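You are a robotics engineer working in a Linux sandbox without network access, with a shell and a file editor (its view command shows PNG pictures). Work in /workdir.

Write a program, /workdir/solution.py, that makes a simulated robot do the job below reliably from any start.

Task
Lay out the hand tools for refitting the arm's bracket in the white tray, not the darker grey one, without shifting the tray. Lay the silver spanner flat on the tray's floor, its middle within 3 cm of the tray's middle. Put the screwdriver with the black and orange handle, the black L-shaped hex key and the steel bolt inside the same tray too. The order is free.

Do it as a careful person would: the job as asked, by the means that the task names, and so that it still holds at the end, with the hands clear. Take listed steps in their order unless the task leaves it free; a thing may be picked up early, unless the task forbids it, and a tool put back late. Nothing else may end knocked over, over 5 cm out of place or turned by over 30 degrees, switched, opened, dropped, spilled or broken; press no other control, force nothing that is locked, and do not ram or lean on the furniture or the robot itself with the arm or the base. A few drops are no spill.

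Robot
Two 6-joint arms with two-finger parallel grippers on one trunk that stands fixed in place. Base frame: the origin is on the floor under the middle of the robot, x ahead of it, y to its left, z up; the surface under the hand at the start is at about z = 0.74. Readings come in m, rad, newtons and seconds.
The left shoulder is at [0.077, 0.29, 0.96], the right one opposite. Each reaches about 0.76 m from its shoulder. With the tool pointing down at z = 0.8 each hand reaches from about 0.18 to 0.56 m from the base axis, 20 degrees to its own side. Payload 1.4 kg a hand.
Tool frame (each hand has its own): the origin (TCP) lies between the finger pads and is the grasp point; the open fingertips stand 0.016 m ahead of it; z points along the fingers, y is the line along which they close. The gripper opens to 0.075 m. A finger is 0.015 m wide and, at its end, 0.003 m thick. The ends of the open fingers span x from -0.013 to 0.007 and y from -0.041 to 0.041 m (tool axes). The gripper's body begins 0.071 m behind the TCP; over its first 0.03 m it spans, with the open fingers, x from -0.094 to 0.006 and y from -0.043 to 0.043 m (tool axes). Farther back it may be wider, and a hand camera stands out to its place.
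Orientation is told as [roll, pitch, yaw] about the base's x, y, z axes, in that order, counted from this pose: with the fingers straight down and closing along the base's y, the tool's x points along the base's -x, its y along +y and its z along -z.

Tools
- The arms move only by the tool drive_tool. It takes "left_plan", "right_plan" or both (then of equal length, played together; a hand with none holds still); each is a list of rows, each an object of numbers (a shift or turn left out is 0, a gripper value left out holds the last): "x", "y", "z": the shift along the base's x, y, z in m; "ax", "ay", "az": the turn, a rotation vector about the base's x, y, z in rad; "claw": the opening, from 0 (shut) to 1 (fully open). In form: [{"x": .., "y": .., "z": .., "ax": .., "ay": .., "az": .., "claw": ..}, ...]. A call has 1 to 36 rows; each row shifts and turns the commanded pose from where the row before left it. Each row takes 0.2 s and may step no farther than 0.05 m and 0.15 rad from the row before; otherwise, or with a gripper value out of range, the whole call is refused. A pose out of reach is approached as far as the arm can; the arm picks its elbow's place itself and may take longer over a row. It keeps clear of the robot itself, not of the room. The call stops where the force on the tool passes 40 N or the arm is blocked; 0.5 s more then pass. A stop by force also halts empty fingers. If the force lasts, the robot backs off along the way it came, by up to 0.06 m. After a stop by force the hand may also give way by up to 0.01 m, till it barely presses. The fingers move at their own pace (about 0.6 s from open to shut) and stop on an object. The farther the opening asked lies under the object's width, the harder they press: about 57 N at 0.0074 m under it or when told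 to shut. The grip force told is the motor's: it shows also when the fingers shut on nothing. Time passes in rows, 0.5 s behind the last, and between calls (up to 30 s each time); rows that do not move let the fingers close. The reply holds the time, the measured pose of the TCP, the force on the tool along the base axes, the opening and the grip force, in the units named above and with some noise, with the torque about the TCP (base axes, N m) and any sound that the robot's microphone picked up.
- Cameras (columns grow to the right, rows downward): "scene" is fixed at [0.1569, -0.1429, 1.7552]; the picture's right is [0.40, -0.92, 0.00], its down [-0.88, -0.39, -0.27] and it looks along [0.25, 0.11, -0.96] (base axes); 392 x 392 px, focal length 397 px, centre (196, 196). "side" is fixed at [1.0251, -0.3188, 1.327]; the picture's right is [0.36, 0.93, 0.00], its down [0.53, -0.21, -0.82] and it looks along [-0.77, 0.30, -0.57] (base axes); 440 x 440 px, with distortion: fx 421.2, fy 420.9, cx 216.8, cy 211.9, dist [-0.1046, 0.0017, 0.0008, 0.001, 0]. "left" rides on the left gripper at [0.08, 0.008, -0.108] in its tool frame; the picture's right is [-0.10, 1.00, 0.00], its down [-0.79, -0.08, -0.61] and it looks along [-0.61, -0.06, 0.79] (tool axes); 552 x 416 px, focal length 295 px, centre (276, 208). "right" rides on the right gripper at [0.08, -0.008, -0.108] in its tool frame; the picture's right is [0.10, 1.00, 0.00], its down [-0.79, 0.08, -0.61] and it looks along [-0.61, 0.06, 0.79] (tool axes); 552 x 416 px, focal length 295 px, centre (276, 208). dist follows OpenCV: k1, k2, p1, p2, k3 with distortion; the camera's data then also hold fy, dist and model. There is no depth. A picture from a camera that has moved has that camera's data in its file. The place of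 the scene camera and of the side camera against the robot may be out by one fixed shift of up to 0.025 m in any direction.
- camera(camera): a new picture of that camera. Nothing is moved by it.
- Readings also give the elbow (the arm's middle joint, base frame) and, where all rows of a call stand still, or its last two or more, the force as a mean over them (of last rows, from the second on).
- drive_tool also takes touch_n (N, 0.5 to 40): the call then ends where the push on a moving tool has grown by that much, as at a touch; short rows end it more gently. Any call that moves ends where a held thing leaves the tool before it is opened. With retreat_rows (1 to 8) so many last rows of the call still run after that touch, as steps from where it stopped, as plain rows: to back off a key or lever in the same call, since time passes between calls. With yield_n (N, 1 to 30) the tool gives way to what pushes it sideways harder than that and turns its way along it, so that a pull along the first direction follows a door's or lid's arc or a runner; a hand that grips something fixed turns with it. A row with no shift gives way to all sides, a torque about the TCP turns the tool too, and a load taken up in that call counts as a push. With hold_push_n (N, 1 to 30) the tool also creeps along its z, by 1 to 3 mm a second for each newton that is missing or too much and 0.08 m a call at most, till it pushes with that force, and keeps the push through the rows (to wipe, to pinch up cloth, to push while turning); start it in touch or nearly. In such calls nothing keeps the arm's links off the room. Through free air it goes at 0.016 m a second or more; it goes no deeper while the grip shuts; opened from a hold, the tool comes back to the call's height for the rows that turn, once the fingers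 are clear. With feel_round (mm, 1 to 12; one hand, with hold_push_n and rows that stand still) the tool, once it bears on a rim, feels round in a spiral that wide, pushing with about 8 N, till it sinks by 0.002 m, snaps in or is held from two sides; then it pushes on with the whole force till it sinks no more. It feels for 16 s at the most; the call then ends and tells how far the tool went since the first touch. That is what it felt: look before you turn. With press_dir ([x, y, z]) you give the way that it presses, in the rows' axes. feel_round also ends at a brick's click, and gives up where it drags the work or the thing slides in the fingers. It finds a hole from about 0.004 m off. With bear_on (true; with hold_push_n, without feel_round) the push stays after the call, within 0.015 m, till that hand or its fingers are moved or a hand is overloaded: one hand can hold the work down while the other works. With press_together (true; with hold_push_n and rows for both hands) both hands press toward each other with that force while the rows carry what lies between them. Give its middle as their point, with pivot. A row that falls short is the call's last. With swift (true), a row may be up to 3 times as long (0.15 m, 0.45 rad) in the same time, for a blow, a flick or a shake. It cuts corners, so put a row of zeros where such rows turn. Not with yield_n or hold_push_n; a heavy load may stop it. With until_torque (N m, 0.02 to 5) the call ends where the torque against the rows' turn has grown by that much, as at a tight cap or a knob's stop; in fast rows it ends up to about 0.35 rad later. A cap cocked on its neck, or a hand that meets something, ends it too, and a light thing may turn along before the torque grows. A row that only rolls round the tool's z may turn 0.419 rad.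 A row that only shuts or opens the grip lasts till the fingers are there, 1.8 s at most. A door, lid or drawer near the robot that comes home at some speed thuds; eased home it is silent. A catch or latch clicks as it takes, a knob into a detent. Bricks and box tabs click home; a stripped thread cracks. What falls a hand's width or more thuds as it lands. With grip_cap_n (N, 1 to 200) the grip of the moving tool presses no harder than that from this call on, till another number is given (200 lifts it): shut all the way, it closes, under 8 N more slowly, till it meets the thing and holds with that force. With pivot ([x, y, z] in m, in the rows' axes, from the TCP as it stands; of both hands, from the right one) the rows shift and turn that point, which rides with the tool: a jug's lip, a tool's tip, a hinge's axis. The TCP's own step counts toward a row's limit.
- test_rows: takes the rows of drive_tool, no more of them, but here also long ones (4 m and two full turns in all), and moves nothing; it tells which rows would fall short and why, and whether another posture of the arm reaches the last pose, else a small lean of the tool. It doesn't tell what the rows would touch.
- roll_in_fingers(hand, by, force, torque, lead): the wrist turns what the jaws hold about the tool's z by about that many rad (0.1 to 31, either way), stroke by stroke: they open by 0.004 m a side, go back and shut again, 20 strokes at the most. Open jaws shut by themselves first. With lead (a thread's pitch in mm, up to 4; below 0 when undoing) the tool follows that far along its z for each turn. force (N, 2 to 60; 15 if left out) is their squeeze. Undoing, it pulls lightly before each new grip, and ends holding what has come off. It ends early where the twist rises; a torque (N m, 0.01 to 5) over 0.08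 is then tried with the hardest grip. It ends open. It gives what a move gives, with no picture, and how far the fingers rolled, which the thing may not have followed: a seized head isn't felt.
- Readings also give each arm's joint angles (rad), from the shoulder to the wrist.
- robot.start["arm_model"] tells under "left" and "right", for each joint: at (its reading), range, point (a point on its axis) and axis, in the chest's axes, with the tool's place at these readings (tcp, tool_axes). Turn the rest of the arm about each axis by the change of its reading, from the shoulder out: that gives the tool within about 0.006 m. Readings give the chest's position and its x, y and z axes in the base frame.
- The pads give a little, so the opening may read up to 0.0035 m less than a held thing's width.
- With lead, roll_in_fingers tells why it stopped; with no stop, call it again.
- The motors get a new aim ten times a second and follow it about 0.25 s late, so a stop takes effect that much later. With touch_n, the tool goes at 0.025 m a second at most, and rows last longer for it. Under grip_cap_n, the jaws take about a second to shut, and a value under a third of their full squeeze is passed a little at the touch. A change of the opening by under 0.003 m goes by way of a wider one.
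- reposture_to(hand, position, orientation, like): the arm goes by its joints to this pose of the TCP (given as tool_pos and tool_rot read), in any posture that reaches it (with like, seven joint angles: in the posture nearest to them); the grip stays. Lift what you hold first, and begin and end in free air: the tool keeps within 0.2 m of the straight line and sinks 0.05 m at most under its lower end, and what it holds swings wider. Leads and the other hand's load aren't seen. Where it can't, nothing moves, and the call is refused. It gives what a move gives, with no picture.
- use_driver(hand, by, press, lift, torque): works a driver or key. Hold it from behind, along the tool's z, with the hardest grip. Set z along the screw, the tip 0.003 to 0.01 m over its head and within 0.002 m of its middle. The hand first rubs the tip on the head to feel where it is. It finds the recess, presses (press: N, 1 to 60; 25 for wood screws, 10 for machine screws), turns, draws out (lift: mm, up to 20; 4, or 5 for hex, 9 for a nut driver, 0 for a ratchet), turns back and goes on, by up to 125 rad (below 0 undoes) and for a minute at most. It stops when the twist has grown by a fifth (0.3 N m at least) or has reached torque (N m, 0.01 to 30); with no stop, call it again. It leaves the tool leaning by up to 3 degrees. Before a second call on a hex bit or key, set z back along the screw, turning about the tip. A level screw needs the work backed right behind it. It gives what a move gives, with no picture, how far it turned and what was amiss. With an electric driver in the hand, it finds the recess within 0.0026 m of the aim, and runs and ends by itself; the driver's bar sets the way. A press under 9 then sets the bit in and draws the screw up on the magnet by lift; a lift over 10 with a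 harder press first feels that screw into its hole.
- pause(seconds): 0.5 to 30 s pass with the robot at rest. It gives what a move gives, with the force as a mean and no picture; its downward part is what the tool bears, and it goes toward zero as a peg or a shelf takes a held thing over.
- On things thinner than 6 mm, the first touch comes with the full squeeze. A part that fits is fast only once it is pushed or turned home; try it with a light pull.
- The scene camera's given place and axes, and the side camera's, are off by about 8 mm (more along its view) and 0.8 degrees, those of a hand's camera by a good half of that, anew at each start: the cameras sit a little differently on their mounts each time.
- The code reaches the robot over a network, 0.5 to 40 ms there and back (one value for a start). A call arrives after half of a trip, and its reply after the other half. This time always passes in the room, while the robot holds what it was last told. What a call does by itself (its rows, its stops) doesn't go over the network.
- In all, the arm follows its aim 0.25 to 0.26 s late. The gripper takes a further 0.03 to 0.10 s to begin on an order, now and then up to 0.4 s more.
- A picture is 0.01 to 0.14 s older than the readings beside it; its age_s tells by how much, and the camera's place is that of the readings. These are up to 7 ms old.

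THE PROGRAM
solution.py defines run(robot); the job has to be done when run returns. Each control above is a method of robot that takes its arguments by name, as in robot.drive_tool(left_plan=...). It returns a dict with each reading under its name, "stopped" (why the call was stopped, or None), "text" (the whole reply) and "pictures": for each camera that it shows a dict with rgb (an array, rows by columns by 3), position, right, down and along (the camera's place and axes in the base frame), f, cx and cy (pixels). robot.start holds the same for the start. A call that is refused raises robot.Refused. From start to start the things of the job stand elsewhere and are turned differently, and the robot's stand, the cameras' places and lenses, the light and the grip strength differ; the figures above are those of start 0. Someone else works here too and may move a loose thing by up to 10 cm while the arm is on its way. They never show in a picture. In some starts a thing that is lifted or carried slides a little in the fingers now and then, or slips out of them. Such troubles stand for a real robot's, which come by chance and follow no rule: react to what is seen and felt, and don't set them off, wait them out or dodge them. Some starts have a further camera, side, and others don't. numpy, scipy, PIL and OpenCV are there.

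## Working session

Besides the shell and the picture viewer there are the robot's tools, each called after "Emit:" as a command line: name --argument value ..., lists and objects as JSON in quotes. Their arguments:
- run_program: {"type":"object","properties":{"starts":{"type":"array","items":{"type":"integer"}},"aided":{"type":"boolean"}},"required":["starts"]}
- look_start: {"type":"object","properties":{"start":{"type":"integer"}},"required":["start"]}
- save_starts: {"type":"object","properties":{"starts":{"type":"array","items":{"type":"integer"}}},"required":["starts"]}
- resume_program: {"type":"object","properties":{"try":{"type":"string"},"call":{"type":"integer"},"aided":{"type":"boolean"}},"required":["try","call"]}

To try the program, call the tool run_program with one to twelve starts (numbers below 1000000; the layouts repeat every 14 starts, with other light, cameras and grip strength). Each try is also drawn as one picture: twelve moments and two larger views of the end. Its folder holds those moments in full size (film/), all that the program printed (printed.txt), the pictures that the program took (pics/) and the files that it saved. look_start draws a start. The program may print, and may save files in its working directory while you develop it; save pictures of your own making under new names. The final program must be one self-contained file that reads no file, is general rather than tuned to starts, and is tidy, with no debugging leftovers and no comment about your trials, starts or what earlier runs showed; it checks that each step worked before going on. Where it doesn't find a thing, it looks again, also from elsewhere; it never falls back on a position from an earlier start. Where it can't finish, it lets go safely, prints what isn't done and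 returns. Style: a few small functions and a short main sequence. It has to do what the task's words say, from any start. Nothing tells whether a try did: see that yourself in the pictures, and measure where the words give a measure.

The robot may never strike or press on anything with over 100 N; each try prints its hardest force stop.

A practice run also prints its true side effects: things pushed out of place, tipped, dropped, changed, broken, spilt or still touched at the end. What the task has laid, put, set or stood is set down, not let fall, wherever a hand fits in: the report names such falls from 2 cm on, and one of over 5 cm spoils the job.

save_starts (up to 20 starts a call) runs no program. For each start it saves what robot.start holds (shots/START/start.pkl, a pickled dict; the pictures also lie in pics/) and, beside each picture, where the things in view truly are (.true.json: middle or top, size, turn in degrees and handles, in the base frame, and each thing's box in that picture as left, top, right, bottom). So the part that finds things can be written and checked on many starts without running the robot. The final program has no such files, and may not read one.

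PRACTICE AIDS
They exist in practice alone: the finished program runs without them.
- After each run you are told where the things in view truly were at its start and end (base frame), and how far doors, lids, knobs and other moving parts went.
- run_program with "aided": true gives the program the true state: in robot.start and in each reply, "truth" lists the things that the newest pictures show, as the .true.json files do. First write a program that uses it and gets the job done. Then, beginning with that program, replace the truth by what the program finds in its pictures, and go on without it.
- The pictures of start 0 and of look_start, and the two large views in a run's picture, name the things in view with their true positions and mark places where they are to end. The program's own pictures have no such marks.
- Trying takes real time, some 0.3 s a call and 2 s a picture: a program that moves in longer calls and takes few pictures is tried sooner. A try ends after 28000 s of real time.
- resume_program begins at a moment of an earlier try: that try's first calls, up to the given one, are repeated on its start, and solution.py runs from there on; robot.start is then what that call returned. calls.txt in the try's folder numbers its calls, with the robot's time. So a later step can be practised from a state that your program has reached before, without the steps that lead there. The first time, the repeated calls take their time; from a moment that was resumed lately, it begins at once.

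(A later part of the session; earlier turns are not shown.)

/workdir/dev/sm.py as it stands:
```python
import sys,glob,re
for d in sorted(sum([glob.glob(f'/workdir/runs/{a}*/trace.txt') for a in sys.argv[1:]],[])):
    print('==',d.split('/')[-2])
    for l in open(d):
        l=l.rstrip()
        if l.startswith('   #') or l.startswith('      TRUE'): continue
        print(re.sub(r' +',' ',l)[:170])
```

```bash
cd /workdir && grep -n "TRUE tray" runs/014_start2/trace.txt | head -20; python3 dev/sm.py 014_start12
```

```text
4:      TRUE tray [0.546, 0.026, 0.757] yaw 82.0 tilt 0 [0.74, 0.775]
98:      TRUE tray [0.544, 0.027, 0.757] yaw 82.0 tilt 0 [0.74, 0.775]
253:      TRUE tray [0.633, -0.019, 0.757] yaw 75.0 tilt 0 [0.74, 0.775]
259:      TRUE tray [0.647, -0.027, 0.757] yaw 74.0 tilt 0 [0.74, 0.775]
371:      TRUE tray [0.636, -0.026, 0.782] yaw 71.0 tilt 12 [0.74, 0.824]
389:      TRUE tray [0.642, -0.028, 0.757] yaw 71.0 tilt 0 [0.74, 0.775]
394:      TRUE tray [0.64, -0.028, 0.757] yaw 72.0 tilt 0 [0.74, 0.775]
471:      TRUE tray [0.644, -0.026, 0.757] yaw 71.0 tilt 0 [0.74, 0.775]
477:      TRUE tray [0.647, -0.024, 0.757] yaw 71.0 tilt 0 [0.74, 0.775]
483:      TRUE tray [0.645, -0.024, 0.757] yaw 71.0 tilt 0 [0.74, 0.775]
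498:      TRUE tray [0.637, -0.015, 0.757] yaw 74.0 tilt 0 [0.74, 0.775]
504:      TRUE tray [0.619, -0.019, 0.768] yaw 78.0 tilt 3 [0.74, 0.795]
510:      TRUE tray [0.6, -0.027, 0.786] yaw 78.0 tilt 9 [0.74, 0.833]
516:      TRUE tray [0.601, -0.027, 0.802] yaw 78.0 tilt 9 [0.755, 0.848]
523:      TRUE tray [0.666, -0.092, 0.819] yaw 69.0 tilt 3 [0.794, 0.844]
529:      TRUE tray [0.675, -0.096, 0.818] yaw 69.0 tilt 1 [0.796, 0.84]
535:      TRUE tray [0.676, -0.098, 0.809] yaw 69.0 tilt 0 [0.79, 0.827]
541:      TRUE tray [0.675, -0.099, 0.795] yaw 69.0 tilt 1 [0.774, 0.815]
547:      TRUE tray [0.675, -0.101, 0.781] yaw 69.0 tilt 1 [0.76, 0.802]
553:      TRUE tray [0.676, -0.101, 0.771] yaw 68.0 tilt 1 [0.751, 0.791]
== 014_start12
tray 0.7 [ 0.568 0.011 -1.5708 1. ]
find spanner 0.66* 0.75* 0.55* 0.87* 0.57* 0.39 0.23 0.56 [ 0.4002 -0.2581 -0.06 1. ]
find screwdriver 0.27 0.27 0.03 0.04 0.53* 0.76* 0.86* 0.50* [ 0.4134 0.3264 -1.1219 1. ]
find hex key 0.78* 0.79* 0.34 0.87* 0.91* 0.84* 0.44 0.40 [ 0.3586 -0.0558 -0.2094 1. ]
find bolt 0.80* 0.49 0.35 0.50 0.76* 0.43 0.43 0.74* [ 0.329 0.181 -0.4442 1. ]
plan spanner right 0 [ 0. 32. 0.] -12.0 [0.568 0.011 1.2217 1. ]
look spanner 0.99 [ 0.4012 -0.2576 0.01 1. ]
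look spanner 0.56 [ 0.3787 -0.259 0. 1. ]
plan spanner right 0 [ 0. 32. 0.] -12.0 [0.568 0.011 1.2217 1. ]
look spanner 0.98 [ 0.4002 -0.2585 0. 1. ]
look spanner 0.57 [ 0.3797 -0.2589 0. 1. ]
down -0.0066
held spanner right -0.006 [ 0. 32. 0.] -12.0 [0.568 0.011 1.2217 1. ]
landed 0.0002
look spanner 0.94 [0.5725 0.0215 1.2317 1. ]
plan screwdriver left 0 [180. 0. 0.] -12.0 [ 0.518 0.061 -1.7453 1. ]
look screwdriver 0.91 [ 0.4134 0.3289 -1.1119 1. ]
look screwdriver 0.85 [ 0.4139 0.3289 -1.1119 1. ]
down -0.0025
held screwdriver left 0.001 [180. 0. 0.] -12.0 [ 0.518 0.061 -1.7453 1. ]
landed -0.0001
look screwdriver 0.93 [ 0.512 0.065 -1.7553 1. ]
plan hex key right 0 [ 0. 32. 0.] 0.0 [ 0.598 -0.079 0.3491 1. ]
look hex key 0.97 [ 0.3616 -0.0673 -0.2194 1. ]
look hex key 0.91 [ 0.3591 -0.0678 -0.1994 1. ]
down -0.0024
held hex key right -0.003 [ 0. 32. 0.] 0.0 [ 0.598 -0.079 0.3491 1. ]
landed -0.0028
look hex key 0.98 [ 0.5985 -0.0775 0.3391 1. ]
plan bolt left 0 [0. 0. 0.] -12.0 [0.558 0.091 1.3963 1. ]
look bolt 0.78 [ 0.325 0.1975 -0.4242 1. ]
look bolt 0.81 [ 0.327 0.1985 -0.4142 1. ]
down -0.0005
held bolt left 0.002 [0. 0. 0.] -12.0 [0.558 0.091 1.3963 1. ]
landed -0.0024
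look bolt 0.74 [ 0.5526 0.0763 -1.8697 1. ]
tray 0.6 [ 0.566 0.011 -1.5708 1. ]
find spanner 0.70* 0.73* 0.86* 0.89* 0.67* 0.72* 0.81* 0.61 [0.568 0.0315 1.2317 1. ]
find screwdriver 0.61* 0.69* 0.78* 0.39* 0.70* 0.88* 0.74* 0.74* [ 0.501 0.06 -1.7053 1. ]
find hex key 0.80* 0.93* 0.99* 0.65* 0.60* 0.75* 0.88* 0.98* [ 0.5985 -0.074 0.3391 1. ]
find bolt 0.68* 0.35* 0.69* 0.36* 0.79* 0.76* 0.60* 0.65* [ 0.5546 0.0783 -1.7097 1. ]
plan spanner right -0.022 [ 0. 32. -12.] -12.0 [0.566 0.011 1.0472 1. ]
look spanner 0.93 [0.568 0.0225 1.2117 1. ]
look spanner 0.94 [0.5665 0.0085 1.2317 1. ]
down -0.0002
Looking again: the spanner is not in the fingers.
tray 0.61 [ 0.566 -0.003 -1.5708 1. ]
find spanner 0.68* 0.80* 0.85* 0.96* 0.58* 0.42 0.59* 0.58 [0.5715 0.029 1.2817 1. ]
find screwdriver 0.64* 0.73* 0.81* 0.43* 0.70* 0.83* 0.76* 0.71* [ 0.5015 0.0595 -1.7053 1. ]
find hex key 0.80* 0.93* 0.98* 0.70* 0.60* 0.73* 0.87* 0.98* [ 0.5955 -0.0745 0.3391 1. ]
find bolt 0.66* 0.36* 0.70* 0.35* 0.74* 0.81* 0.66* 0.56* [ 0.5556 0.0803 -1.5697 1. ]
plan spanner right -0.042 [ 0. 25. -12.] -12.0 [ 0.566 -0.003 0.8727 1. ]
look spanner 1.02 [0.5715 0.015 1.2917 1. ]
look spanner 0.94 [0.5745 0.016 1.2917 1. ]
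down 0.001
Looking again: the spanner is not in the fingers.
tray 0.61 [ 0.566 -0.002 -1.5708 1. ]
find spanner 0.70* 0.82* 0.89* 0.94* 0.55* 0.66* 0.79* 0.56 [0.5735 0.0285 1.3017 1. ]
find screwdriver 0.64* 0.73* 0.79* 0.36* 0.69* 0.82* 0.75* 0.70* [ 0.5015 0.0595 -1.7053 1. ]
find hex key 0.79* 0.92* 0.98* 0.69* 0.60* 0.72* 0.89* 0.97* [ 0.5995 -0.0735 0.3391 1. ]
find bolt 0.65* 0.33* 0.72* 0.37* 0.69* 0.80* 0.67* 0.58* [ 0.5556 0.0803 -1.5997 1. ]
plan spanner right -0.042 [ 0. 32. -12.] -12.0 [ 0.566 -0.002 1.0472 1. ]
look spanner 0.99 [0.5775 0.016 1.3117 1. ]
look spanner 0.92 [0.579 0.0145 1.3117 1. ]
down -0.0002
Looking again: the spanner is not in the fingers.
tray 0.59 [ 0.566 0.011 -1.5641 1. ]
find spanner 0.71* 0.83* 0.90* 0.93* 0.44* 0.42* 0.92* 0.56 [0.582 0.028 1.3717 1. ]
find screwdriver 0.62* 0.73* 0.80* 0.43* 0.69* 0.82* 0.75* 0.70* [ 0.5015 0.06 -1.7053 1. ]
find hex key 0.79* 0.92* 0.98* 0.69* 0.60* 0.74* 0.86* 0.98* [ 0.5995 -0.0735 0.3391 1. ]
find bolt 0.69* 0.30* 0.75* 0.15* 0.72* 0.77* 0.73* 0.59* [ 0.5556 0.0808 -1.5797 1. ]
plan spanner right -0.042 [ 0. 32. -12.] -12.0 [0.566 0.011 1.0472 1. ]
look spanner 0.95 [0.584 0.0155 1.3717 1. ]
look spanner 0.9 [0.5885 0.0215 1.3717 1. ]
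down 0.0003
Looking again: the spanner is not in the fingers.
tray 0.57 [ 0.566 -0.003 -1.5641 1. ]
find spanner 0.64* 0.78* 0.89* 0.83* 0.57* 0.71* 0.87* 0.60 [0.5945 0.0265 1.4717 1. ]
find screwdriver 0.64* 0.73* 0.81* 0.47* 0.69* 0.83* 0.75* 0.70* [ 0.502 0.06 -1.7053 1. ]
find hex key 0.79* 0.92* 0.98* 0.70* 0.60* 0.75* 0.87* 0.95* [ 0.5985 -0.0745 0.3391 1. ]
find bolt 0.64* 0.57* 0.75* 0.34* 0.70* 0.77* 0.68* 0.58* [ 0.5556 0.0793 -1.5997 1. ]
Looking again: no hand can bring the spanner to the tray.
tray 0.6 [ 0.566 0.011 -1.5641 1. ]
find spanner 0.66* 0.75* 0.89* 0.86* 0.62* 0.73* 0.90* 0.60 [0.593 0.0285 1.4917 1. ]
find screwdriver 0.57* 0.72* 0.79* 0.35* 0.69* 0.82* 0.73* 0.69* [ 0.5015 0.0595 -1.7053 1. ]
find hex key 0.80* 0.92* 0.97* 0.69* 0.60* 0.73* 0.85* 0.92* [ 0.5995 -0.0735 0.3391 1. ]
find bolt 0.60* 0.55* 0.72* 0.50* 0.70* 0.79* 0.62* 0.59* [ 0.5556 0.0803 -1.5997 1. ]
Looking again: no hand can bring the spanner to the tray.
tray 0.6 [ 0.566 0.011 -1.5641 1. ]
find spanner 0.66* 0.74* 0.91* 0.86* 0.67* 0.72* 0.92* 0.61 [0.5945 0.03 1.4817 1. ]
find screwdriver 0.59* 0.73* 0.79* 0.35* 0.66* 0.81* 0.74* 0.70* [ 0.5015 0.06 -1.7053 1. ]
find hex key 0.77* 0.92* 0.97* 0.68* 0.60* 0.74* 0.84* 0.93* [ 0.5985 -0.0745 0.3391 1. ]
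find bolt 0.67* 0.54* 0.73* 0.51* 0.67* 0.81* 0.65* 0.60* [ 0.5556 0.0803 -1.5997 1. ]
Not done: spanner.
cal {'right': (array([-7.3253, -0.1168, -3.8331]), array([ 0.6971, -3.363 , -1.5908])), 'left': (array([-1.6496, -2.8431, 6.4079]), array([ 1.3365, -3.4333, -1.4588]))} c
```

```bash
cd /workdir && sed -n 222,262p runs/014_start2/trace.txt | sed 's/  */ /g' | cut -c1-230
```

```text
 #166 picture 17 right
look hex key 0.95 [ 0.5827 -0.0636 0.1745 1. ]
plan bolt left 0 [0. 0. 0.] -12.0 [0.5125 0.0113 1.3963 1. ]
 #167 t198.1 r 15 [-0.2432, -0.281, 0.1467] {} 1.0 -> [0.2694, -0.3593, 0.9932] [-0.014, -0.021, 0.037] F [-0.4, 0.8, -2.3] op 0.0748 0.1 
 #168 t201.8 l 16 [0.0036, -0.1565, -0.1278] {} 1.0 -> [0.2728, 0.2054, 0.8586] [-0.084, -0.016, 1.3] F [-0.7, 0.9, 0.7] op 0.0748 0.2 
 #170 picture 18 left
look bolt 0.94 [0.2875 0.226 1.2619 1. ]
 #171 t204.1 l 3 [0.0138, 0.0177, -0.0526] {} 0.4266666666666667 -> [0.2884, 0.2199, 0.8088] [-0.089, -0.028, 1.292] F [-1.3, -1.5, 2.4] op 0.0323 0.1 
 #173 picture 19 left
look bolt 0.9 [0.2875 0.229 1.2419 1. ]
 #174 t206.0 l 1 [-0.0017, 0.0062, -0.012] {} -> [0.285, 0.2253, 0.7956] [-0.068, -0.039, 1.263] F [0.3, -0.1, 3.4] op 0.0323 0.0 
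 #175 t206.7 l 1 [0.0016, 0.0009, -0.012] {} -> [0.2875, 0.2267, 0.7835] [-0.077, -0.04, 1.265] F [0.1, -2.1, 1.5] op 0.0323 0.1 
 #176 t207.5 l 1 [-0.0009, -0.0005, -0.0092] {} -> [0.2866, 0.2283, 0.7737] [-0.078, -0.037, 1.267] F [0.3, -0.2, 1.9] op 0.0323 0.2 
 #177 t208.2 l 1 [-0.0, -0.0021, -0.0059] {} -> [0.286, 0.2266, 0.7668] [-0.073, -0.028, 1.265] F [-0.4, 0.0, 2.6] op 0.0323 0.0 
 #178 t208.9 l 1 [0.0006, -0.0004, -0.0036] {} -> [0.2857, 0.2267, 0.7634] [-0.066, -0.031, 1.265] F [-0.9, -0.3, 3.3] op 0.0323 0.1 
 #179 t209.6 l 1 [0.0009, -0.0005, -0.003] {} -> [0.2881, 0.2261, 0.7612] [-0.086, -0.035, 1.265] F [-0.6, 0.3, 2.4] op 0.0323 0.0 
 #180 t210.3 l 1 [0, 0, -0.003] {} -> [0.2883, 0.2264, 0.7584] [-0.086, -0.035, 1.267] F [0.4, 0.9, 3.8] op 0.0323 0.3 
 #181 t211.1 l 1 [0, 0, -0.003] {} -> [0.2882, 0.2262, 0.7581] [-0.086, -0.035, 1.265] F [-0.4, 1.6, 6.2] op 0.0323 0.4 
 #182 t211.8 l 1 [0, 0, -0.003] {} -> [0.2881, 0.2257, 0.7577] [-0.086, -0.035, 1.265] F [-3.6, 2.6, 14.8] op 0.0323 0.1 
 #183 t212.5 l 1 [0, 0, -0.003] {} -> [0.2881, 0.2258, 0.7574] [-0.086, -0.035, 1.265] F [-2.8, 1.3, 17.0] op 0.0323 0.7 
down 0.0014
 #184 t213.2 l 1 [0, 0, 0.003] {} -> [0.2882, 0.2258, 0.7579] [-0.086, -0.035, 1.265] F [-2.0, 1.7, 11.5] op 0.0324 0.0 
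 #185 t213.9 l 1 [0, 0, 0.003] {} -> [0.2881, 0.2257, 0.7582] [-0.086, -0.035, 1.265] F [-1.6, 2.2, 6.3] op 0.0324 0.0 
 #186 t214.7 l 1 [0, 0, 0.003] {} -> [0.2881, 0.2257, 0.7586] [-0.086, -0.035, 1.265] F [0.1, 1.7, 3.8] op 0.0324 0.0 
 #187 t215.6 l 1 [0, 0, 0] {} 0.0 -> [0.2874, 0.226, 0.7584] [-0.08, -0.037, 1.267] F [0.0, 1.9, 4.3] op 0.0082 50.4 
 #188 t217.1 l 5 [0.0, 0.0, 0.0676] {} -> [0.2818, 0.2264, 0.8202] [-0.061, -0.033, 1.265] F [0.0, 0.5, -3.4] op 0.008 49.7 
 TRUE bolt [0.281, 0.234, 0.778] yaw 49.0 tilt 83 [0.748, 0.808]
held bolt left 0.001 [0. 0. 0.] -12.0 [0.5125 0.0113 1.3963 1. ]
 #189 t220.9 l 16 [0.2283, -0.2169, 0.0058] {} -> [0.5018, 0.0177, 0.8234] [-0.255, -0.007, 1.414] F [-1.4, 2.0, 0.1] op 0.008 50.2 
 TRUE spanner [0.638, -0.018, 0.748] yaw 64.0 tilt 1 [0.742, 0.753]
 TRUE screwdriver [0.582, 0.003, 0.759] yaw -107.0 tilt 0 [0.744, 0.775]
 TRUE tray [0.633, -0.019, 0.757] yaw 75.0 tilt 0 [0.74, 0.775]
 TRUE hex key [0.641, -0.104, 0.746] yaw 3.0 tilt 0 [0.744, 0.749]
 TRUE bolt [0.509, 0.034, 0.777] yaw 133.0 tilt 84 [0.746, 0.807]
 #190 t221.7 l 1 [0.0083, -0.0082, -0.012] {} -> [0.5128, 0.0085, 0.8172] [-0.3, 0.012, 1.414] F [-2.6, 1.9, 1.9] op 0.008 50.2 
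 TRUE spanner [0.653, -0.026, 0.748] yaw 63.0 tilt 1 [0.742, 0.753]
 TRUE screwdriver [0.596, -0.004, 0.759] yaw -109.0 tilt 0 [0.744, 0.775]
 TRUE tray [0.647, -0.027, 0.757] yaw 74.0 tilt 0 [0.74, 0.775]
 TRUE hex key [0.653, -0.112, 0.746] yaw 2.0 tilt 0 [0.744, 0.749]
 TRUE bolt [0.522, 0.024, 0.771] yaw 137.0 tilt 83 [0.74, 0.802]
 #191 t222.4 l 1 [-0.0027, 0.001, -0.012] {} -> [0.5135, 0.0078, 0.816] [-0.304, 0.016, 1.414] F [3.4, -2.8, 7.8] op 0.008 49.9 
```

View /workdir/runs/014_start2/film.png

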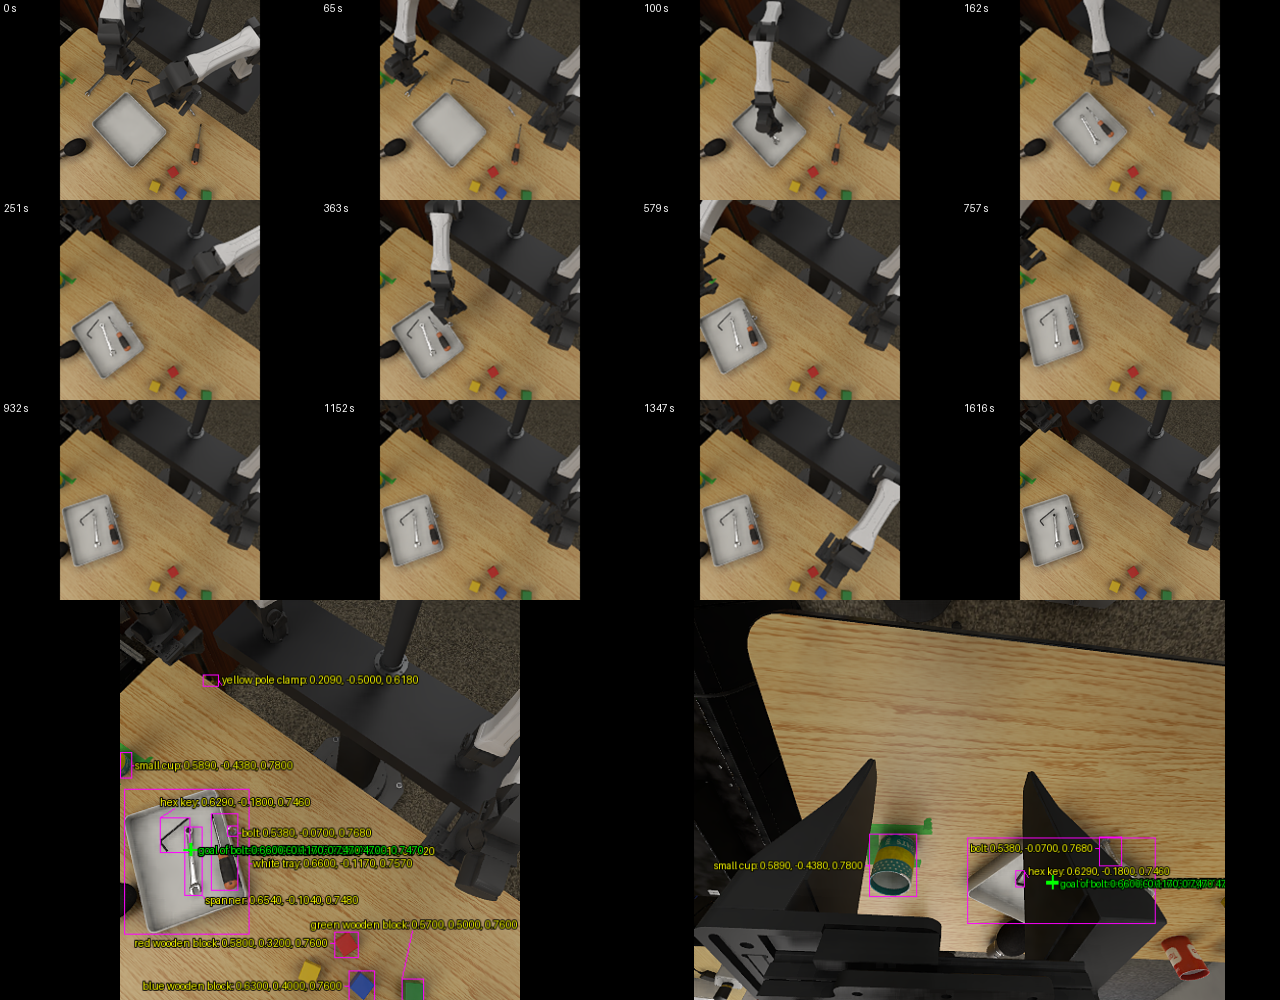

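```bash
cd /workdir && cat dev/held.py; grep -n -E "TRUE (spanner|tray)|^look spanner|^held spanner|^down|^landed" runs/014_start12/trace.txt | sed 's/  */ /g' | cut -c1-110 | head -50
```

```text
import sys,glob,re,numpy as np
from scipy.spatial.transform import Rotation as R
# prints thing position in the (read) hand frame while held
for d in sorted(sum([glob.glob(f'/workdir/runs/{a}*/trace.txt') for a in sys.argv[1:]],[])):
    print('==',d.split('/')[-2]); L=open(d).read().split('\n'); T={}; tool=None; out=[]; prev=None
    for i,l in enumerate(L):
        if l.startswith('plan'): tool=re.match(r'plan (.*?) (left|right)',l).group(1)
        m=re.match(r'\s+#(\d+) t(\S+) (.) (\d+) .*-> (\[.*?\]) (\[.*?\]) F (\[.*?\]) op (\S+) (\S+)',l)
        if not m: continue
        j=i+1
        while L[j].strip().startswith('TRUE'):
            t=re.match(r'\s+TRUE (.*?) (\[.*?\]) yaw (\S+) tilt (\S+) (\[.*\])',L[j]); T[t.group(1)]=(eval(t.group(2)),t.group(4),eval(t.group(5))); j+=1
        if float(m.group(9))>20 and tool in T:
            p=np.array(eval(m.group(5))); rel=R.from_euler('xyz',eval(m.group(6))).inv().apply(np.array(T[tool][0])-p)*1000
            if prev is None or np.abs(rel-prev).max()>2.5 or 'left the' in l:
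                out.append('#%s/%s op%.1f z%d rel%s tl%s%s'%(m.group(1),m.group(4),float(m.group(8))*1000,(p[2]-.756)*1000,rel.round().astype(int).tolist(),T[tool][1],' LOST' if 'left the' in l else '')); prev=rel
        elif out: print(tool,' | '.join(out)); out=[]; prev=None
2: TRUE spanner [0.402, -0.256, 0.744] yaw 0.0 tilt 1 [0.738, 0.749]
4: TRUE tray [0.569, 0.005, 0.757] yaw 90.0 tilt 0 [0.74, 0.775]
31:look spanner 0.99 [ 0.4012 -0.2576 0.01 1. ]
34:look spanner 0.56 [ 0.3787 -0.259 0. 1. ]
39:look spanner 0.98 [ 0.4002 -0.2585 0. 1. ]
42:look spanner 0.57 [ 0.3797 -0.2589 0. 1. ]
56:down -0.0066
62: TRUE spanner [0.392, -0.257, 0.807] yaw 0.0 tilt 3 [0.799, 0.816]
64: TRUE spanner [0.393, -0.257, 0.82] yaw 0.0 tilt 3 [0.811, 0.828]
65:held spanner right -0.006 [ 0. 32. 0.] -12.0 [0.568 0.011 1.2217 1. ]
67: TRUE spanner [0.573, 0.024, 0.824] yaw 70.0 tilt 12 [0.814, 0.834]
69: TRUE spanner [0.569, 0.033, 0.817] yaw 71.0 tilt 13 [0.808, 0.827]
71: TRUE spanner [0.565, 0.03, 0.801] yaw 71.0 tilt 12 [0.79, 0.812]
73: TRUE spanner [0.568, 0.029, 0.79] yaw 71.0 tilt 13 [0.779, 0.801]
75: TRUE spanner [0.569, 0.03, 0.781] yaw 71.0 tilt 13 [0.77, 0.792]
77: TRUE spanner [0.566, 0.028, 0.767] yaw 71.0 tilt 12 [0.756, 0.779]
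79: TRUE spanner [0.568, 0.031, 0.763] yaw 71.0 tilt 13 [0.753, 0.773]
81: TRUE spanner [0.566, 0.031, 0.758] yaw 71.0 tilt 12 [0.748, 0.769]
83: TRUE spanner [0.566, 0.03, 0.754] yaw 71.0 tilt 12 [0.743, 0.765]
86: TRUE spanner [0.568, 0.031, 0.752] yaw 71.0 tilt 13 [0.742, 0.763]
89: TRUE spanner [0.571, 0.033, 0.752] yaw 71.0 tilt 13 [0.742, 0.761]
90:landed 0.0002
98: TRUE spanner [0.569, 0.032, 0.752] yaw 71.0 tilt 13 [0.742, 0.762]
100: TRUE spanner [0.568, 0.031, 0.748] yaw 72.0 tilt 1 [0.742, 0.753]
104:look spanner 0.94 [0.5725 0.0215 1.2317 1. ]
125:down -0.0025
158:landed -0.0001
193:down -0.0024
231:landed -0.0028
266:down -0.0005
303:landed -0.0024
312: TRUE tray [0.567, 0.005, 0.757] yaw 90.0 tilt 0 [0.74, 0.775]
344:look spanner 0.93 [0.568 0.0225 1.2117 1. ]
347:look spanner 0.94 [0.5665 0.0085 1.2317 1. ]
358:down -0.0002
365: TRUE spanner [0.573, 0.031, 0.748] yaw 75.0 tilt 1 [0.742, 0.753]
394:look spanner 1.02 [0.5715 0.015 1.2917 1. ]
397:look spanner 0.94 [0.5745 0.016 1.2917 1. ]
409:down 0.001
417: TRUE spanner [0.576, 0.03, 0.748] yaw 77.0 tilt 1 [0.742, 0.753]
446:look spanner 0.99 [0.5775 0.016 1.3117 1. ]
449:look spanner 0.92 [0.579 0.0145 1.3117 1. ]
461:down -0.0002
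468: TRUE spanner [0.584, 0.029, 0.748] yaw 80.0 tilt 1 [0.742, 0.753]
497:look spanner 0.95 [0.584 0.0155 1.3717 1. ]
500:look spanner 0.9 [0.5885 0.0215 1.3717 1. ]
512:down 0.0003
518: TRUE spanner [0.593, 0.028, 0.748] yaw 85.0 tilt 1 [0.742, 0.753]
```

Emit:
run_program --starts '[9]' --aided true

```text
start 9: the program ran to its end; ended at 1046 s after 766 calls; force stops 0; side effects: bolt was dropped, not set down; bolt was let fall 6 cm into its place; picture: runs/015_start9/film.png
truly, at the start (base frame, m): spanner middle [0.425, -0.259, 0.744], turned 0.0 degrees; white tray top [0.51, -0.046, 0.743], turned -102.0 degrees; cross screwdriver middle [0.434, 0.281, 0.755], turned 138.0 degrees; white tray middle [0.51, -0.046, 0.757], turned -102.0 degrees; hex key middle [0.291, -0.075, 0.742], turned 167.0 degrees; bolt middle [0.357, 0.159, 0.749], turned -170.0 degrees; yellow pole clamp middle [0.209, -0.55, 0.618], slid to -0.0 (shut -0.547, open 0.514); red wooden block middle [0.58, 0.27, 0.76], turned -110.0 degrees; small cup middle [0.589, -0.488, 0.78], turned -110.0 degrees; blue wooden block middle [0.63, 0.35, 0.76], turned -93.0 degrees; yellow wooden block middle [0.68, 0.24, 0.76], turned -76.0 degrees
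truly, at the end (base frame, m): spanner middle [0.508, -0.049, 0.748], turned 70.0 degrees; white tray top [0.51, -0.046, 0.743], turned -102.0 degrees; cross screwdriver middle [0.443, -0.034, 0.759], turned -109.0 degrees; white tray middle [0.51, -0.046, 0.757], turned -102.0 degrees; hex key middle [0.535, -0.128, 0.746], turned 90.0 degrees; bolt middle [0.412, -0.039, 0.75], turned -101.0 degrees; green wooden block middle [0.57, 0.45, 0.76], turned -59.0 degrees; red wooden block middle [0.58, 0.27, 0.76], turned -110.0 degrees; small cup middle [0.589, -0.488, 0.78], turned -110.0 degrees; blue wooden block middle [0.63, 0.35, 0.76], turned -93.0 degrees; yellow corn tub middle [0.58, 0.57, 0.768], turned -60.0 degrees
truly, parts that move: yellow pole clamp slides from -547 (shut) to 514 (open) mm: -0 at the start, -0 to -0 on the way, -0 at the end; microphone mute button slides from 0 (shut) to 2 (open) mm: -0 at the start, -0 to -0 on the way, -0 at the end
['Looking again: the right arm was stopped: stopped in row 1 (right hand): the held thing left the tool; the commanded pose is now the measured one.', 'Looking again: the spanner is not where it was expected.', 'Looking again: the left arm was stopped: stopped in row 1 (left hand): the held thing left the tool; the commanded pose is now the measured one.', 'Looking again: the right arm was stopped: stopped in row 1 (right hand): the held thing left the tool; the commanded pose is now the measured one.', 'Looking again: the hex key does not stay in one place.', 'Looking again: the left arm was stopped: stopped in row 14 (left hand): the held thing left the tool; the commanded pose is now the measured one.', 'Looking again: the bolt is not where it was expected.', 'Not done: bolt.']
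```

```bash
cd /workdir; python3 dev/sm.py 015 | cut -c1-130 | grep -v "^tray" | head -120
```

```text
== 015_start9
find spanner 0.46* 0.78* 0.70* 0.84* 0.39 0.39 0.30 0.34 [ 0.4224 -0.266 -0.01 1. ]
find screwdriver 0.48* 0.28* 0.24 0.20 0.55* 0.81* 0.83* 0.64* [0.4705 0.2492 2.4086 1. ]
find hex key 0.71* 0.38 0.29 0.75* 0.67* 0.43 0.46 0.47 [ 0.2894 -0.0647 2.8822 1. ]
find bolt 0.91* 0.41 0.38 0.44 0.77* 0.75* 0.57* 0.82* [ 0.355 0.1593 -2.8722 1. ]
plan spanner right 0 [ 0. 18. 0.] 0.0 [ 0.507 -0.047 1.0472 1. ]
look spanner 0.96 [ 0.4249 -0.259 0.01 1. ]
look spanner 0.83 [ 0.4279 -0.257 0.01 1. ]
down 0.001
Looking again: the right arm was stopped: stopped in row 1 (right hand): the held thing left the tool; the commanded pose is now t
find spanner 0.95* 0.68* 0.80* 0.98* 0.69* 0.68 0.60* 0.57 [ 0.4119 -0.264 0.04 1. ]
find screwdriver 0.77* 0.70* 0.60* 0.60* 0.76* 0.94* 0.94* 0.88* [0.47 0.2487 2.3986 1. ]
find hex key 0.78* 0.69* 0.65* 0.85* 0.78* 0.74* 0.60* 0.60* [ 0.2894 -0.0647 2.8922 1. ]
find bolt 0.99* 0.79* 0.60* 0.60* 0.87* 0.82* 0.78* 0.86* [ 0.3565 0.1598 -2.8922 1. ]
plan spanner right 0 [ 0. 10. 0.] -12.0 [ 0.508 -0.044 1.2217 1. ]
look spanner 0.96 [ 0.4114 -0.254 0.1 1. ]
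look spanner 0.12 [ 0.4104 -0.268 -0.14 1. ]
Looking again: the spanner is not where it was expected.
find spanner 0.64* -0.17 -0.11 0.85* 0.18 0.63 0.60 0.57 [ 0.3715 -0.3178 0.0647 1. ]
find screwdriver 0.76* 0.70* 0.60* 0.60* 0.74* 0.94* 0.95* 0.88* [0.47 0.2487 2.3986 1. ]
find hex key 0.78* 0.68* 0.65* 0.84* 0.77* 0.73* 0.60* 0.60* [ 0.2894 -0.0647 2.8922 1. ]
find bolt 0.99* 0.82* 0.60* 0.60* 0.87* 0.82* 0.78* 0.86* [ 0.358 0.1608 -2.8522 1. ]
plan spanner right 0 [ 0. 25. 0.] 0.0 [ 0.508 -0.045 1.2217 1. ]
look spanner 0.96 [ 0.3735 -0.3128 0.0747 1. ]
look spanner 0.8 [ 0.375 -0.3118 0.0847 1. ]
down 0.0007
held spanner right 0.0 [ 0. 25. 0.] 0.0 [ 0.508 -0.045 1.2217 1. ]
landed 0.0046
look spanner 0.89 [ 0.51 -0.043 1.2117 1. ]
plan screwdriver left 0 [180. 0. 0.] 0.0 [ 0.4699 0.0146 -1.9199 1. ]
look screwdriver 0.89 [0.471 0.2442 2.3886 1. ]
look screwdriver 0.82 [0.4715 0.2427 2.3886 1. ]
down -0.001
Looking again: the left arm was stopped: stopped in row 1 (left hand): the held thing left the tool; the commanded pose is now the
find spanner 0.84* 0.99* 0.98* 0.87* 0.72* 0.81* 0.72* 0.87* [ 0.507 -0.0455 1.2717 1. ]
find screwdriver 0.70* 0.69* 0.60* 0.60* 0.76* 0.92* 0.90* 0.91* [0.4585 0.2422 2.4186 1. ]
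find hex key 0.77* 0.69* 0.65* 0.83* 0.77* 0.73* 0.60* 0.60* [ 0.2889 -0.0642 2.9022 1. ]
find bolt 0.99* 0.82* 0.60* 0.60* 0.89* 0.78* 0.76* 0.86* [ 0.3575 0.1608 -2.8822 1. ]
plan screwdriver left 0 [180. 10. 0.] -12.0 [ 0.4689 0.0096 -1.9199 1. ]
look screwdriver 0.88 [0.4615 0.2417 2.3786 1. ]
look screwdriver 0.8 [0.461 0.2377 2.3286 1. ]
down 0.0002
held screwdriver left -0.001 [180. 10. 0.] 0.0 [ 0.4591 0.0117 -1.9199 1. ]
landed 0.0037
look screwdriver 0.9 [ 0.4601 0.0147 -1.9099 1. ]
plan hex key right -0.02 [180. 0. 0.] -12.0 [ 0.5311 -0.1269 -1.7453 1. ]
look hex key 0.74 [ 0.2884 -0.0502 2.8722 1. ]
look hex key 0.8 [ 0.2884 -0.0522 2.8822 1. ]
down -0.0004
Looking again: the right arm was stopped: stopped in row 1 (right hand): the held thing left the tool; the commanded pose is now t
find spanner 0.85* 0.90* 0.98* 0.90* 0.71* 0.85* 0.72* 0.90* [ 0.513 -0.051 1.2017 1. ]
find screwdriver 0.75* 0.90* 0.87* 0.81* 0.88* 0.90* 0.68* 0.76* [ 0.4591 0.0067 -1.9299 1. ]
find hex key 0.74* 0.67* 0.65* 0.98* 0.65* 0.73* 0.60* 0.60* [ 0.2849 -0.0687 2.8922 1. ]
find bolt 1.01* 0.82* 0.60* 0.60* 0.86* 0.86* 0.76* 0.87* [ 0.357 0.1603 -2.8722 1. ]
plan hex key right -0.02 [180. 0. 0.] 0.0 [ 0.4539 -0.1048 -1.9199 1. ]
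look hex key 0.65 [ 0.2684 -0.0511 2.8974 -1. ]
plan hex key right -0.02 [180. -12. 0.] 0.0 [ 0.5461 -0.1046 1.5708 -1. ]
look hex key 0.83 [ 0.2694 -0.0516 2.9174 -1. ]
look hex key 0.74 [ 0.2827 -0.0585 2.8922 1. ]
plan hex key right -0.02 [180. 0. 0.] 0.0 [ 0.4539 -0.1048 -1.9199 1. ]
look hex key 0.86 [ 0.2827 -0.054 2.8922 1. ]
look hex key 0.68 [ 0.2701 -0.0529 2.8874 -1. ]
plan hex key right -0.02 [180. -12. 0.] 0.0 [ 0.5461 -0.1046 1.5708 -1. ]
look hex key 0.81 [ 0.2701 -0.0514 2.9074 -1. ]
look hex key 0.77 [ 0.2824 -0.0588 2.8922 1. ]
Looking again: the hex key does not stay in one place.
find spanner 0.82* 0.99* 0.94* 0.90* 0.69* 0.84* 0.72* 0.90* [ 0.506 -0.046 1.2817 1. ]
find screwdriver 0.74* 0.89* 0.85* 0.81* 0.85* 0.90* 0.69* 0.78* [ 0.4591 0.0077 -1.9299 1. ]
find hex key 0.73* 0.69* 0.65* 0.89* 0.62 0.76* 0.60* 0.60* [ 0.2854 -0.0683 2.8722 1. ]
find bolt 0.98* 0.79* 0.60* 0.60* 0.84* 0.84* 0.77* 0.87* [ 0.357 0.1613 -2.8722 1. ]
plan hex key right -0.02 [180. 0. 0.] 0.0 [ 0.4539 -0.1058 -1.7453 1. ]
look hex key 0.66 [ 0.2684 -0.0512 2.8922 -1. ]
plan hex key right -0.02 [180. -12. 0.] 0.0 [ 0.5363 -0.1034 1.5708 -1. ]
look hex key 0.84 [ 0.2694 -0.0512 2.8922 -1. ]
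look hex key 0.77 [ 0.2827 -0.0585 2.8874 1. ]
plan hex key right 0 [180. -12. 0.] 0.0 [ 0.5537 -0.1175 1.5708 1. ]
look hex key 0.78 [ 0.2822 -0.054 2.8974 1. ]
look hex key 0.86 [ 0.2812 -0.058 2.8974 1. ]
down -0.0006
held hex key right 0.0 [180. -12. 0.] 0.0 [ 0.5537 -0.1175 1.5708 1. ]
landed 0.0015
look hex key 1.03 [ 0.5517 -0.1175 1.5708 1. ]
plan bolt left 0 [180. 0. 0.] -12.0 [ 0.4604 -0.0765 -1.9199 1. ]
look bolt 0.88 [ 0.352 0.1538 -2.9722 1. ]
look bolt 0.85 [ 0.3535 0.1538 -2.9522 1. ]
down -0.0007
held bolt left 0.002 [180. 0. 0.] -12.0 [ 0.4604 -0.0765 -1.9199 1. ]
Looking again: the left arm was stopped: stopped in row 14 (left hand): the held thing left the tool; the commanded pose is now th
find spanner 0.83* 0.91* 0.98* 0.84* 0.71* 0.83* 0.71* 0.91* [ 0.512 -0.05 1.2317 1. ]
find screwdriver 0.73* 0.87* 0.85* 0.81* 0.84* 0.89* 0.70* 0.77* [ 0.4591 0.0067 -1.9299 1. ]
find hex key 1.00* 1.04* 1.02* 0.64* 0.68* 1.06* 0.71* 0.95* [ 0.5542 -0.127 1.5608 1. ]
find bolt -0.25* 0.77* 0.60* 0.60* -0.25* -0.23* -0.13 -0.25* [ 0.3655 0.1398 -2.5022 1. ]
plan bolt right 0 [180. 25. 0.] 0.0 [ 0.56 -0.046 -2.4435 1. ]
look bolt 0.61 [0.229 0.3222 1.5261 1. ]
plan bolt left 0 [0. 0. 0.] -12.0 [ 0.4614 -0.0755 1.2217 1. ]
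look bolt -0.01 [0.242 0.3252 1.5661 1. ]
Looking again: the bolt is not where it was expected.
find spanner 0.84* 0.97* 0.96* 0.89* 0.71* 0.85* 0.72* 0.92* [ 0.5065 -0.0465 1.2717 1. ]
find screwdriver 0.74* 0.88* 0.85* 0.80* 0.84* 0.91* 0.70* 0.77* [ 0.4601 0.0072 -1.9399 1. ]
find hex key 1.01* 1.04* 1.05* 0.65* 0.64* 1.06* 0.60* 0.98* [ 0.5542 -0.126 1.5708 1. ]
look bolt 0.06 [0.242 0.3182 1.5661 1. ]
look bolt -0.0 [0.242 0.3322 1.4561 1. ]
look bolt 0.0 [0.242 0.3322 1.4561 1. ]
look bolt -0.02 [0.242 0.3322 1.4561 1. ]
find bolt 0.60 0.60 0.60 0.60 0.55 0.60 0.60 -0.03 None
find bolt 0.50 0.32 0.35 0.39 0.40 0.41 0.38 0.50 None
find spanner 0.85* 0.92* 1.00* 0.84* 0.71* 0.78* 0.72* 0.91* [ 0.512 -0.05 1.2317 1. ]
find screwdriver 0.74* 0.89* 0.85* 0.80* 0.86* 0.89* 0.69* 0.77* [ 0.4591 0.0067 -1.9299 1. ]
find hex key 0.99* 1.02* 1.03* 0.63* 0.66* 1.04* 0.60* 0.98* [ 0.5547 -0.126 1.5808 1. ]
find bolt 0.43 0.45 0.43 0.45 0.54 0.45 0.45 0.50 None
find bolt 0.50 0.40 0.35 0.38 0.40 0.40 0.38 0.46 None
find spanner 0.83* 1.00* 0.94* 0.90* 0.73* 0.87* 0.73* 0.89* [ 0.5075 -0.046 1.2617 1. ]
find screwdriver 0.73* 0.89* 0.85* 0.81* 0.84* 0.90* 0.70* 0.76* [ 0.4591 0.0072 -1.9299 1. ]
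find hex key 1.00* 1.03* 1.05* 0.64* 0.67* 1.05* 0.60* 0.96* [ 0.5532 -0.1225 1.5508 1. ]
find bolt 0.43 0.45 0.44 0.45 0.53 0.44 0.51 0.51 None
find bolt 0.50 0.46 0.35 0.39 0.41 0.42 0.37 0.48 None
find spanner 0.84* 0.93* 1.00* 0.85* 0.73* 0.83* 0.74* 0.90* [ 0.512 -0.0525 1.2117 1. ]
find screwdriver 0.74* 0.89* 0.83* 0.81* 0.84* 0.90* 0.70* 0.78* [ 0.4591 0.0067 -1.9299 1. ]
find hex key 1.00* 1.03* 1.04* 0.63* 0.66* 1.04* 0.60* 0.95* [ 0.5547 -0.127 1.5508 1. ]
find bolt 0.42 0.47 0.45 0.46 0.51 0.43 0.49 0.52 None
```

```bash
cd /workdir && python3 dev/held.py 015 014 013 | grep -E "==|LOST|\|" | cut -c1-330
```

```text
== 013_start1
spanner #47/1 op12.4 z1 rel[3, -1, -14] tl1 | #50/14 op12.4 z76 rel[0, -3, -15] tl0
screwdriver #94/1 op31.6 z1 rel[55, 4, -12] tl4 | #97/22 op31.6 z78 rel[47, 2, -15] tl3
hex key #139/1 op4.6 z0 rel[-8, 5, -14] tl0 | #141/32 op4.6 z77 rel[-5, 12, -16] tl2
bolt #179/1 op8.0 z5 rel[-22, -6, 0] tl1 | #182/17 op8.0 z81 rel[-16, -1, -5] tl1 | #194/1 op8.0 z9 rel[-16, -4, -4] tl2
== 013_start10
spanner #99/1 op12.5 z0 rel[2, 0, -12] tl1 | #102/19 op12.4 z81 rel[-1, 4, -13] tl11
screwdriver #140/1 op33.0 z1 rel[-58, -8, -3] tl1 | #143/35 op32.6 z72 rel[-44, -4, -4] tl9
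hex key #188/1 op4.3 z-2 rel[0, 18, -12] tl0 | #190/36 op4.3 z76 rel[3, 17, -12] tl10
== 013_start11
spanner #48/1 op12.2 z-2 rel[8, 1, -14] tl1 | #51/16 op12.2 z81 rel[6, 4, -17] tl11
screwdriver #92/1 op32.7 z4 rel[-57, 4, 23] tl0 | #95/14 op32.7 z77 rel[-58, 9, 21] tl0
bolt #181/1 op8.5 z5 rel[-6, 3, -11] tl2 | #184/13 op8.5 z79 rel[-5, 5, -17] tl1 | #194/1 op8.5 z12 rel[-5, 8, -15] tl2
== 013_start13
spanner #49/1 op12.4 z-1 rel[5, 2, -13] tl1 | #69/1 op12.4 z5 rel[4, 3, -15] tl1
screwdriver #116/1 op32.4 z0 rel[-40, 1, 25] tl4 | #134/1 op32.4 z6 rel[-41, 1, 22] tl4
hex key #162/1 op4.7 z-1 rel[9, -14, -13] tl0 | #181/1 op4.7 z5 rel[10, -11, -13] tl0
bolt #219/1 op8.3 z1 rel[11, 5, -8] tl3 | #222/20 op8.3 z79 rel[13, -2, -6] tl3
== 013_start7
spanner #47/1 op12.4 z-1 rel[7, -3, -13] tl1 | #50/20 op12.4 z83 rel[8, 3, -13] tl11
screwdriver #93/1 op32.7 z4 rel[51, -3, -24] tl0 | #96/17 op32.7 z76 rel[35, 5, -26] tl2 | #107/1 op32.7 z13 rel[36, 4, -23] tl2
hex key #143/1 op4.6 z-2 rel[1, 19, -13] tl0 | #147/1 op4.6 z69 rel[1, 19, -10] tl12 | #153/1 op4.6 z12 rel[-2, 16, -11] tl12
bolt #190/1 op8.3 z1 rel[-2, 15, -8] tl2 | #193/23 op8.3 z76 rel[7, 2, -17] tl9 | #194/1 op8.3 z67 rel[4, 4, -18] tl10 | #200/1 op8.3 z16 rel[7, 5, -17] tl9
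== 014_start0
spanner #49/1 op12.3 z-5 rel[6, -1, -9] tl1 | #50/5 op0.0 z58 rel[-23, 0, -67] tl1 | #51/1 op0.0 z59 rel[-25, 1, -67] tl1 LOST | #52/1 op0.0 z60 rel[-18, 0, -70] tl1 | #53/1 op0.0 z72 rel[-25, 0, -81] tl1
spanner #134/1 op11.9 z-7 rel[15, -2, -14] tl1 | #137/19 op11.9 z80 rel[17, 2, -21] tl2
screwdriver #184/1 op32.3 z0 rel[53, 1, 0] tl0 | #186/14 op31.3 z75 rel[48, 1, -2] tl15
hex key #224/1 op4.6 z5 rel[13, -10, -17] tl0 | #227/21 op4.6 z81 rel[13, -15, -14] tl12
bolt #268/1 op8.2 z1 rel[-6, 9, -6] tl0 | #271/16 op8.2 z85 rel[-7, 6, -2] tl2 | #285/1 op8.2 z0 rel[-7, 3, -1] tl1
== 014_start10
spanner #48/1 op12.7 z0 rel[1, 1, -12] tl1 | #51/19 op12.6 z81 rel[0, 3, -13] tl12
screwdriver #92/1 op32.5 z1 rel[-54, -6, -3] tl0 | #95/35 op32.5 z69 rel[-42, -3, -5] tl8
hex key #138/1 op4.7 z-2 rel[-1, 18, -12] tl0 | #140/36 op4.7 z74 rel[2, 16, -13] tl10 | #151/1 op4.7 z5 rel[1, 16, -10] tl12 | #160/1 op4.7 z4 rel[2, 16, -13] tl11
== 014_start12
spanner #55/1 op11.9 z-6 rel[23, 2, -19] tl1 | #58/17 op11.8 z76 rel[23, 5, -21] tl12 | #70/1 op11.8 z3 rel[26, 6, -21] tl13
screwdriver #104/1 op32.7 z-2 rel[-47, 5, 2] tl1 | #107/15 op31.5 z75 rel[-53, 2, 3] tl20
hex key #152/1 op4.4 z-1 rel[-4, 24, -10] tl0 | #155/13 op4.4 z78 rel[1, 22, -10] tl1 | #160/1 op4.4 z22 rel[1, 20, -11] tl0 | #161/1 op4.4 z15 rel[1, 22, -11] tl1 | #162/1 op4.4 z10 rel[1, 19, -11] tl0 | #170/1 op4.4 z0 rel[2, 22, -11] tl1
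bolt #203/1 op8.2 z0 rel[-5, -3, -7] tl0 | #206/22 op8.3 z77 rel[-10, 0, -3] tl7
spanner #278/1 op0.0 z5 rel[38, 4, -36] tl1 | #279/4 op0.0 z57 rel[19, 8, -84] tl1 | #280/1 op0.0 z68 rel[14, 8, -94] tl1
spanner #329/1 op0.1 z8 rel[51, 2, -37] tl1 | #330/4 op0.1 z54 rel[38, 5, -81] tl1 | #331/1 op0.1 z67 rel[35, 8, -94] tl1
spanner #379/1 op0.0 z6 rel[47, 0, -44] tl1 | #380/4 op0.0 z53 rel[32, 1, -87] tl1 | #381/2 op0.0 z69 rel[24, 3, -101] tl1
spanner #428/1 op0.0 z4 rel[41, -2, -38] tl1 | #429/4 op0.0 z54 rel[21, 1, -83] tl1 | #430/1 op0.0 z67 rel[16, 1, -95] tl1
== 014_start2
spanner #50/1 op12.4 z3 rel[-3, 1, -15] tl1 | #53/17 op12.3 z79 rel[-10, 1, -17] tl12
screwdriver #100/1 op32.5 z0 rel[-54, -4, 4] tl1 | #101/5 op32.5 z47 rel[-53, -3, 2] tl2 | #103/15 op31.7 z79 rel[-40, 5, -5] tl5
hex key #144/1 op4.5 z1 rel[2, 17, -18] tl0 | #147/15 op4.5 z77 rel[-7, 13, -16] tl1
bolt #187/1 op8.2 z2 rel[-2, 4, -9] tl0 | #188/5 op8.0 z64 rel[6, 6, -42] tl83 | #189/16 op8.0 z67 rel[17, 7, -46] tl84 | #196/1 op8.0 z60 rel[20, 9, -45] tl83
bolt #423/1 op7.0 z9 rel[-20, -1, 18] tl103 | #426/1 op6.3 z70 rel[-23, 0, 16] tl109 | #427/6 op6.4 z78 rel[-21, 4, 15] tl105 | #436/1 op6.1 z10 rel[-20, 3, 18] tl103
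== 014_start3
spanner #42/1 op12.3 z2 rel[-1, -1, -15] tl1 | #43/5 op12.3 z45 rel[-3, -1, -17] tl3 | #45/19 op12.3 z83 rel[-11, 3, -16] tl11
hex key #137/1 op4.5 z-1 rel[-11, -19, -12] tl0 | #140/22 op4.5 z78 rel[-20, -11, -17] tl11
bolt #178/1 op8.5 z0 rel[-5, -2, -6] tl0 | #179/5 op0.2 z52 rel[27, -5, -59] tl0 | #180/2 op0.2 z55 rel[27, -4, -62] tl0 LOST | #181/1 op0.2 z60 rel[31, -11, -66] tl0 | #182/1 op0.2 z71 rel[30, -10, -77] tl0
== 014_start4
spanner #44/1 op12.2 z1 rel[5, 1, -19] tl1 | #64/1 op12.2 z9 rel[4, -3, -21] tl13
screwdriver #90/1 op32.7 z0 rel[51, 2, -25] tl0 | #93/17 op32.7 z78 rel[47, 0, -27] tl12 | #101/1 op32.7 z10 rel[50, 0, -27] tl12
hex key #136/1 op4.6 z0 rel[-6, 12, -13] tl0 | #140/1 op4.6 z67 rel[-7, 15, -14] tl1
bolt #179/1 op8.1 z2 rel[-9, -5, -5] tl0 | #182/16 op8.3 z80 rel[-8, -1, -6] tl11
== 014_start5
spanner #41/1 op12.6 z0 rel[3, -2, -12] tl1 | #48/1 op12.5 z34 rel[1, 0, -10] tl1
screwdriver #89/1 op32.2 z0 rel[-48, 0, 27] tl5 | #91/17 op32.2 z73 rel[-55, 3, 27] tl4
hex key #132/1 op4.8 z0 rel[-3, 16, -13] tl0 | #135/17 op4.8 z77 rel[-5, 14, -9] tl12 | #143/1 op4.8 z9 rel[-7, 13, -10] tl12
bolt #178/1 op8.4 z5 rel[-20, -7, -2] tl1 | #181/16 op8.4 z79 rel[-17, -2, -5] tl14 | #193/1 op8.3 z11 rel[-19, -2, -4] tl14
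== 014_start6
spanner #44/1 op12.4 z-1 rel[4, -1, -12] tl1 | #50/1 op12.4 z45 rel[4, 2, -14] tl12
screwdriver #90/1 op32.5 z1 rel[47, 2, -19] tl0 | #93/14 op32.5 z78 rel[43, -1, -21] tl13
hex key #137/1 op4.5 z0 rel[-1, 14, -14] tl0 | #140/36 op4.5 z74 rel[-6, 14, -11] tl10 | #142/1 op4.5 z60 rel[-3, 14, -11] tl11 | #146/1 op4.5 z30 rel[-6, 13, -9] tl12
bolt #186/1 op8.3 z1 rel[-7, 3, -6] tl2 | #189/18 op8.3 z81 rel[-6, 2, -3] tl11
== 014_start8
screwdriver #88/1 op32.1 z0 rel[51, 1, -12] tl3 | #91/15 op31.4 z75 rel[47, 2, -13] tl6
hex key #134/1 op4.4 z-3 rel[1, 15, -13] tl0 | #141/1 op4.4 z17 rel[0, 18, -13] tl1
bolt #176/1 op8.5 z5 rel[7, 5, -12] tl1 | #179/14 op8.5 z83 rel[4, 3, -10] tl15 | #182/1 op8.5 z49 rel[7, 3, -10] tl14
== 015_start9
spanner #44/1 op12.4 z1 rel[-3, -1, -13] tl1 | #45/5 op0.0 z58 rel[-26, 2, -65] tl1 | #46/1 op0.0 z58 rel[-27, 2, -66] tl1 LOST | #47/1 op0.0 z62 rel[-20, 3, -71] tl1
spanner #127/1 op12.1 z1 rel[-1, 2, -15] tl1 | #130/15 op12.1 z76 rel[-5, -3, -15] tl1
screwdriver #169/1 op32.7 z-1 rel[-49, 1, 1] tl0 | #170/5 op0.0 z49 rel[-49, -2, -51] tl0 | #171/2 op0.0 z49 rel[-49, -3, -52] tl0 LOST | #172/2 op0.0 z60 rel[-44, 0, -64] tl0 | #173/1 op0.0 z70 rel[-44, 0, -73] tl0
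screwdriver #218/1 op32.5 z0 rel[-51, -2, 9] tl1 | #221/23 op32.5 z80 rel[-44, -3, 3] tl2
hex key #261/1 op4.7 z0 rel[-12, -21, -12] tl1 | #262/5 op0.0 z52 rel[-9, -21, -67] tl0 | #263/2 op0.0 z53 rel[-10, -22, -67] tl0 LOST | #264/2 op0.0 z63 rel[-7, -17, -78] tl0
hex key #371/1 op4.5 z0 rel[15, -19, -12] tl0 | #374/15 op4.5 z78 rel[14, -15, -12] tl2
bolt #417/1 op8.4 z0 rel[9, 4, -7] tl0 | #420/14 op0.0 z75 rel[15, 70, -68] tl120 LOST
```

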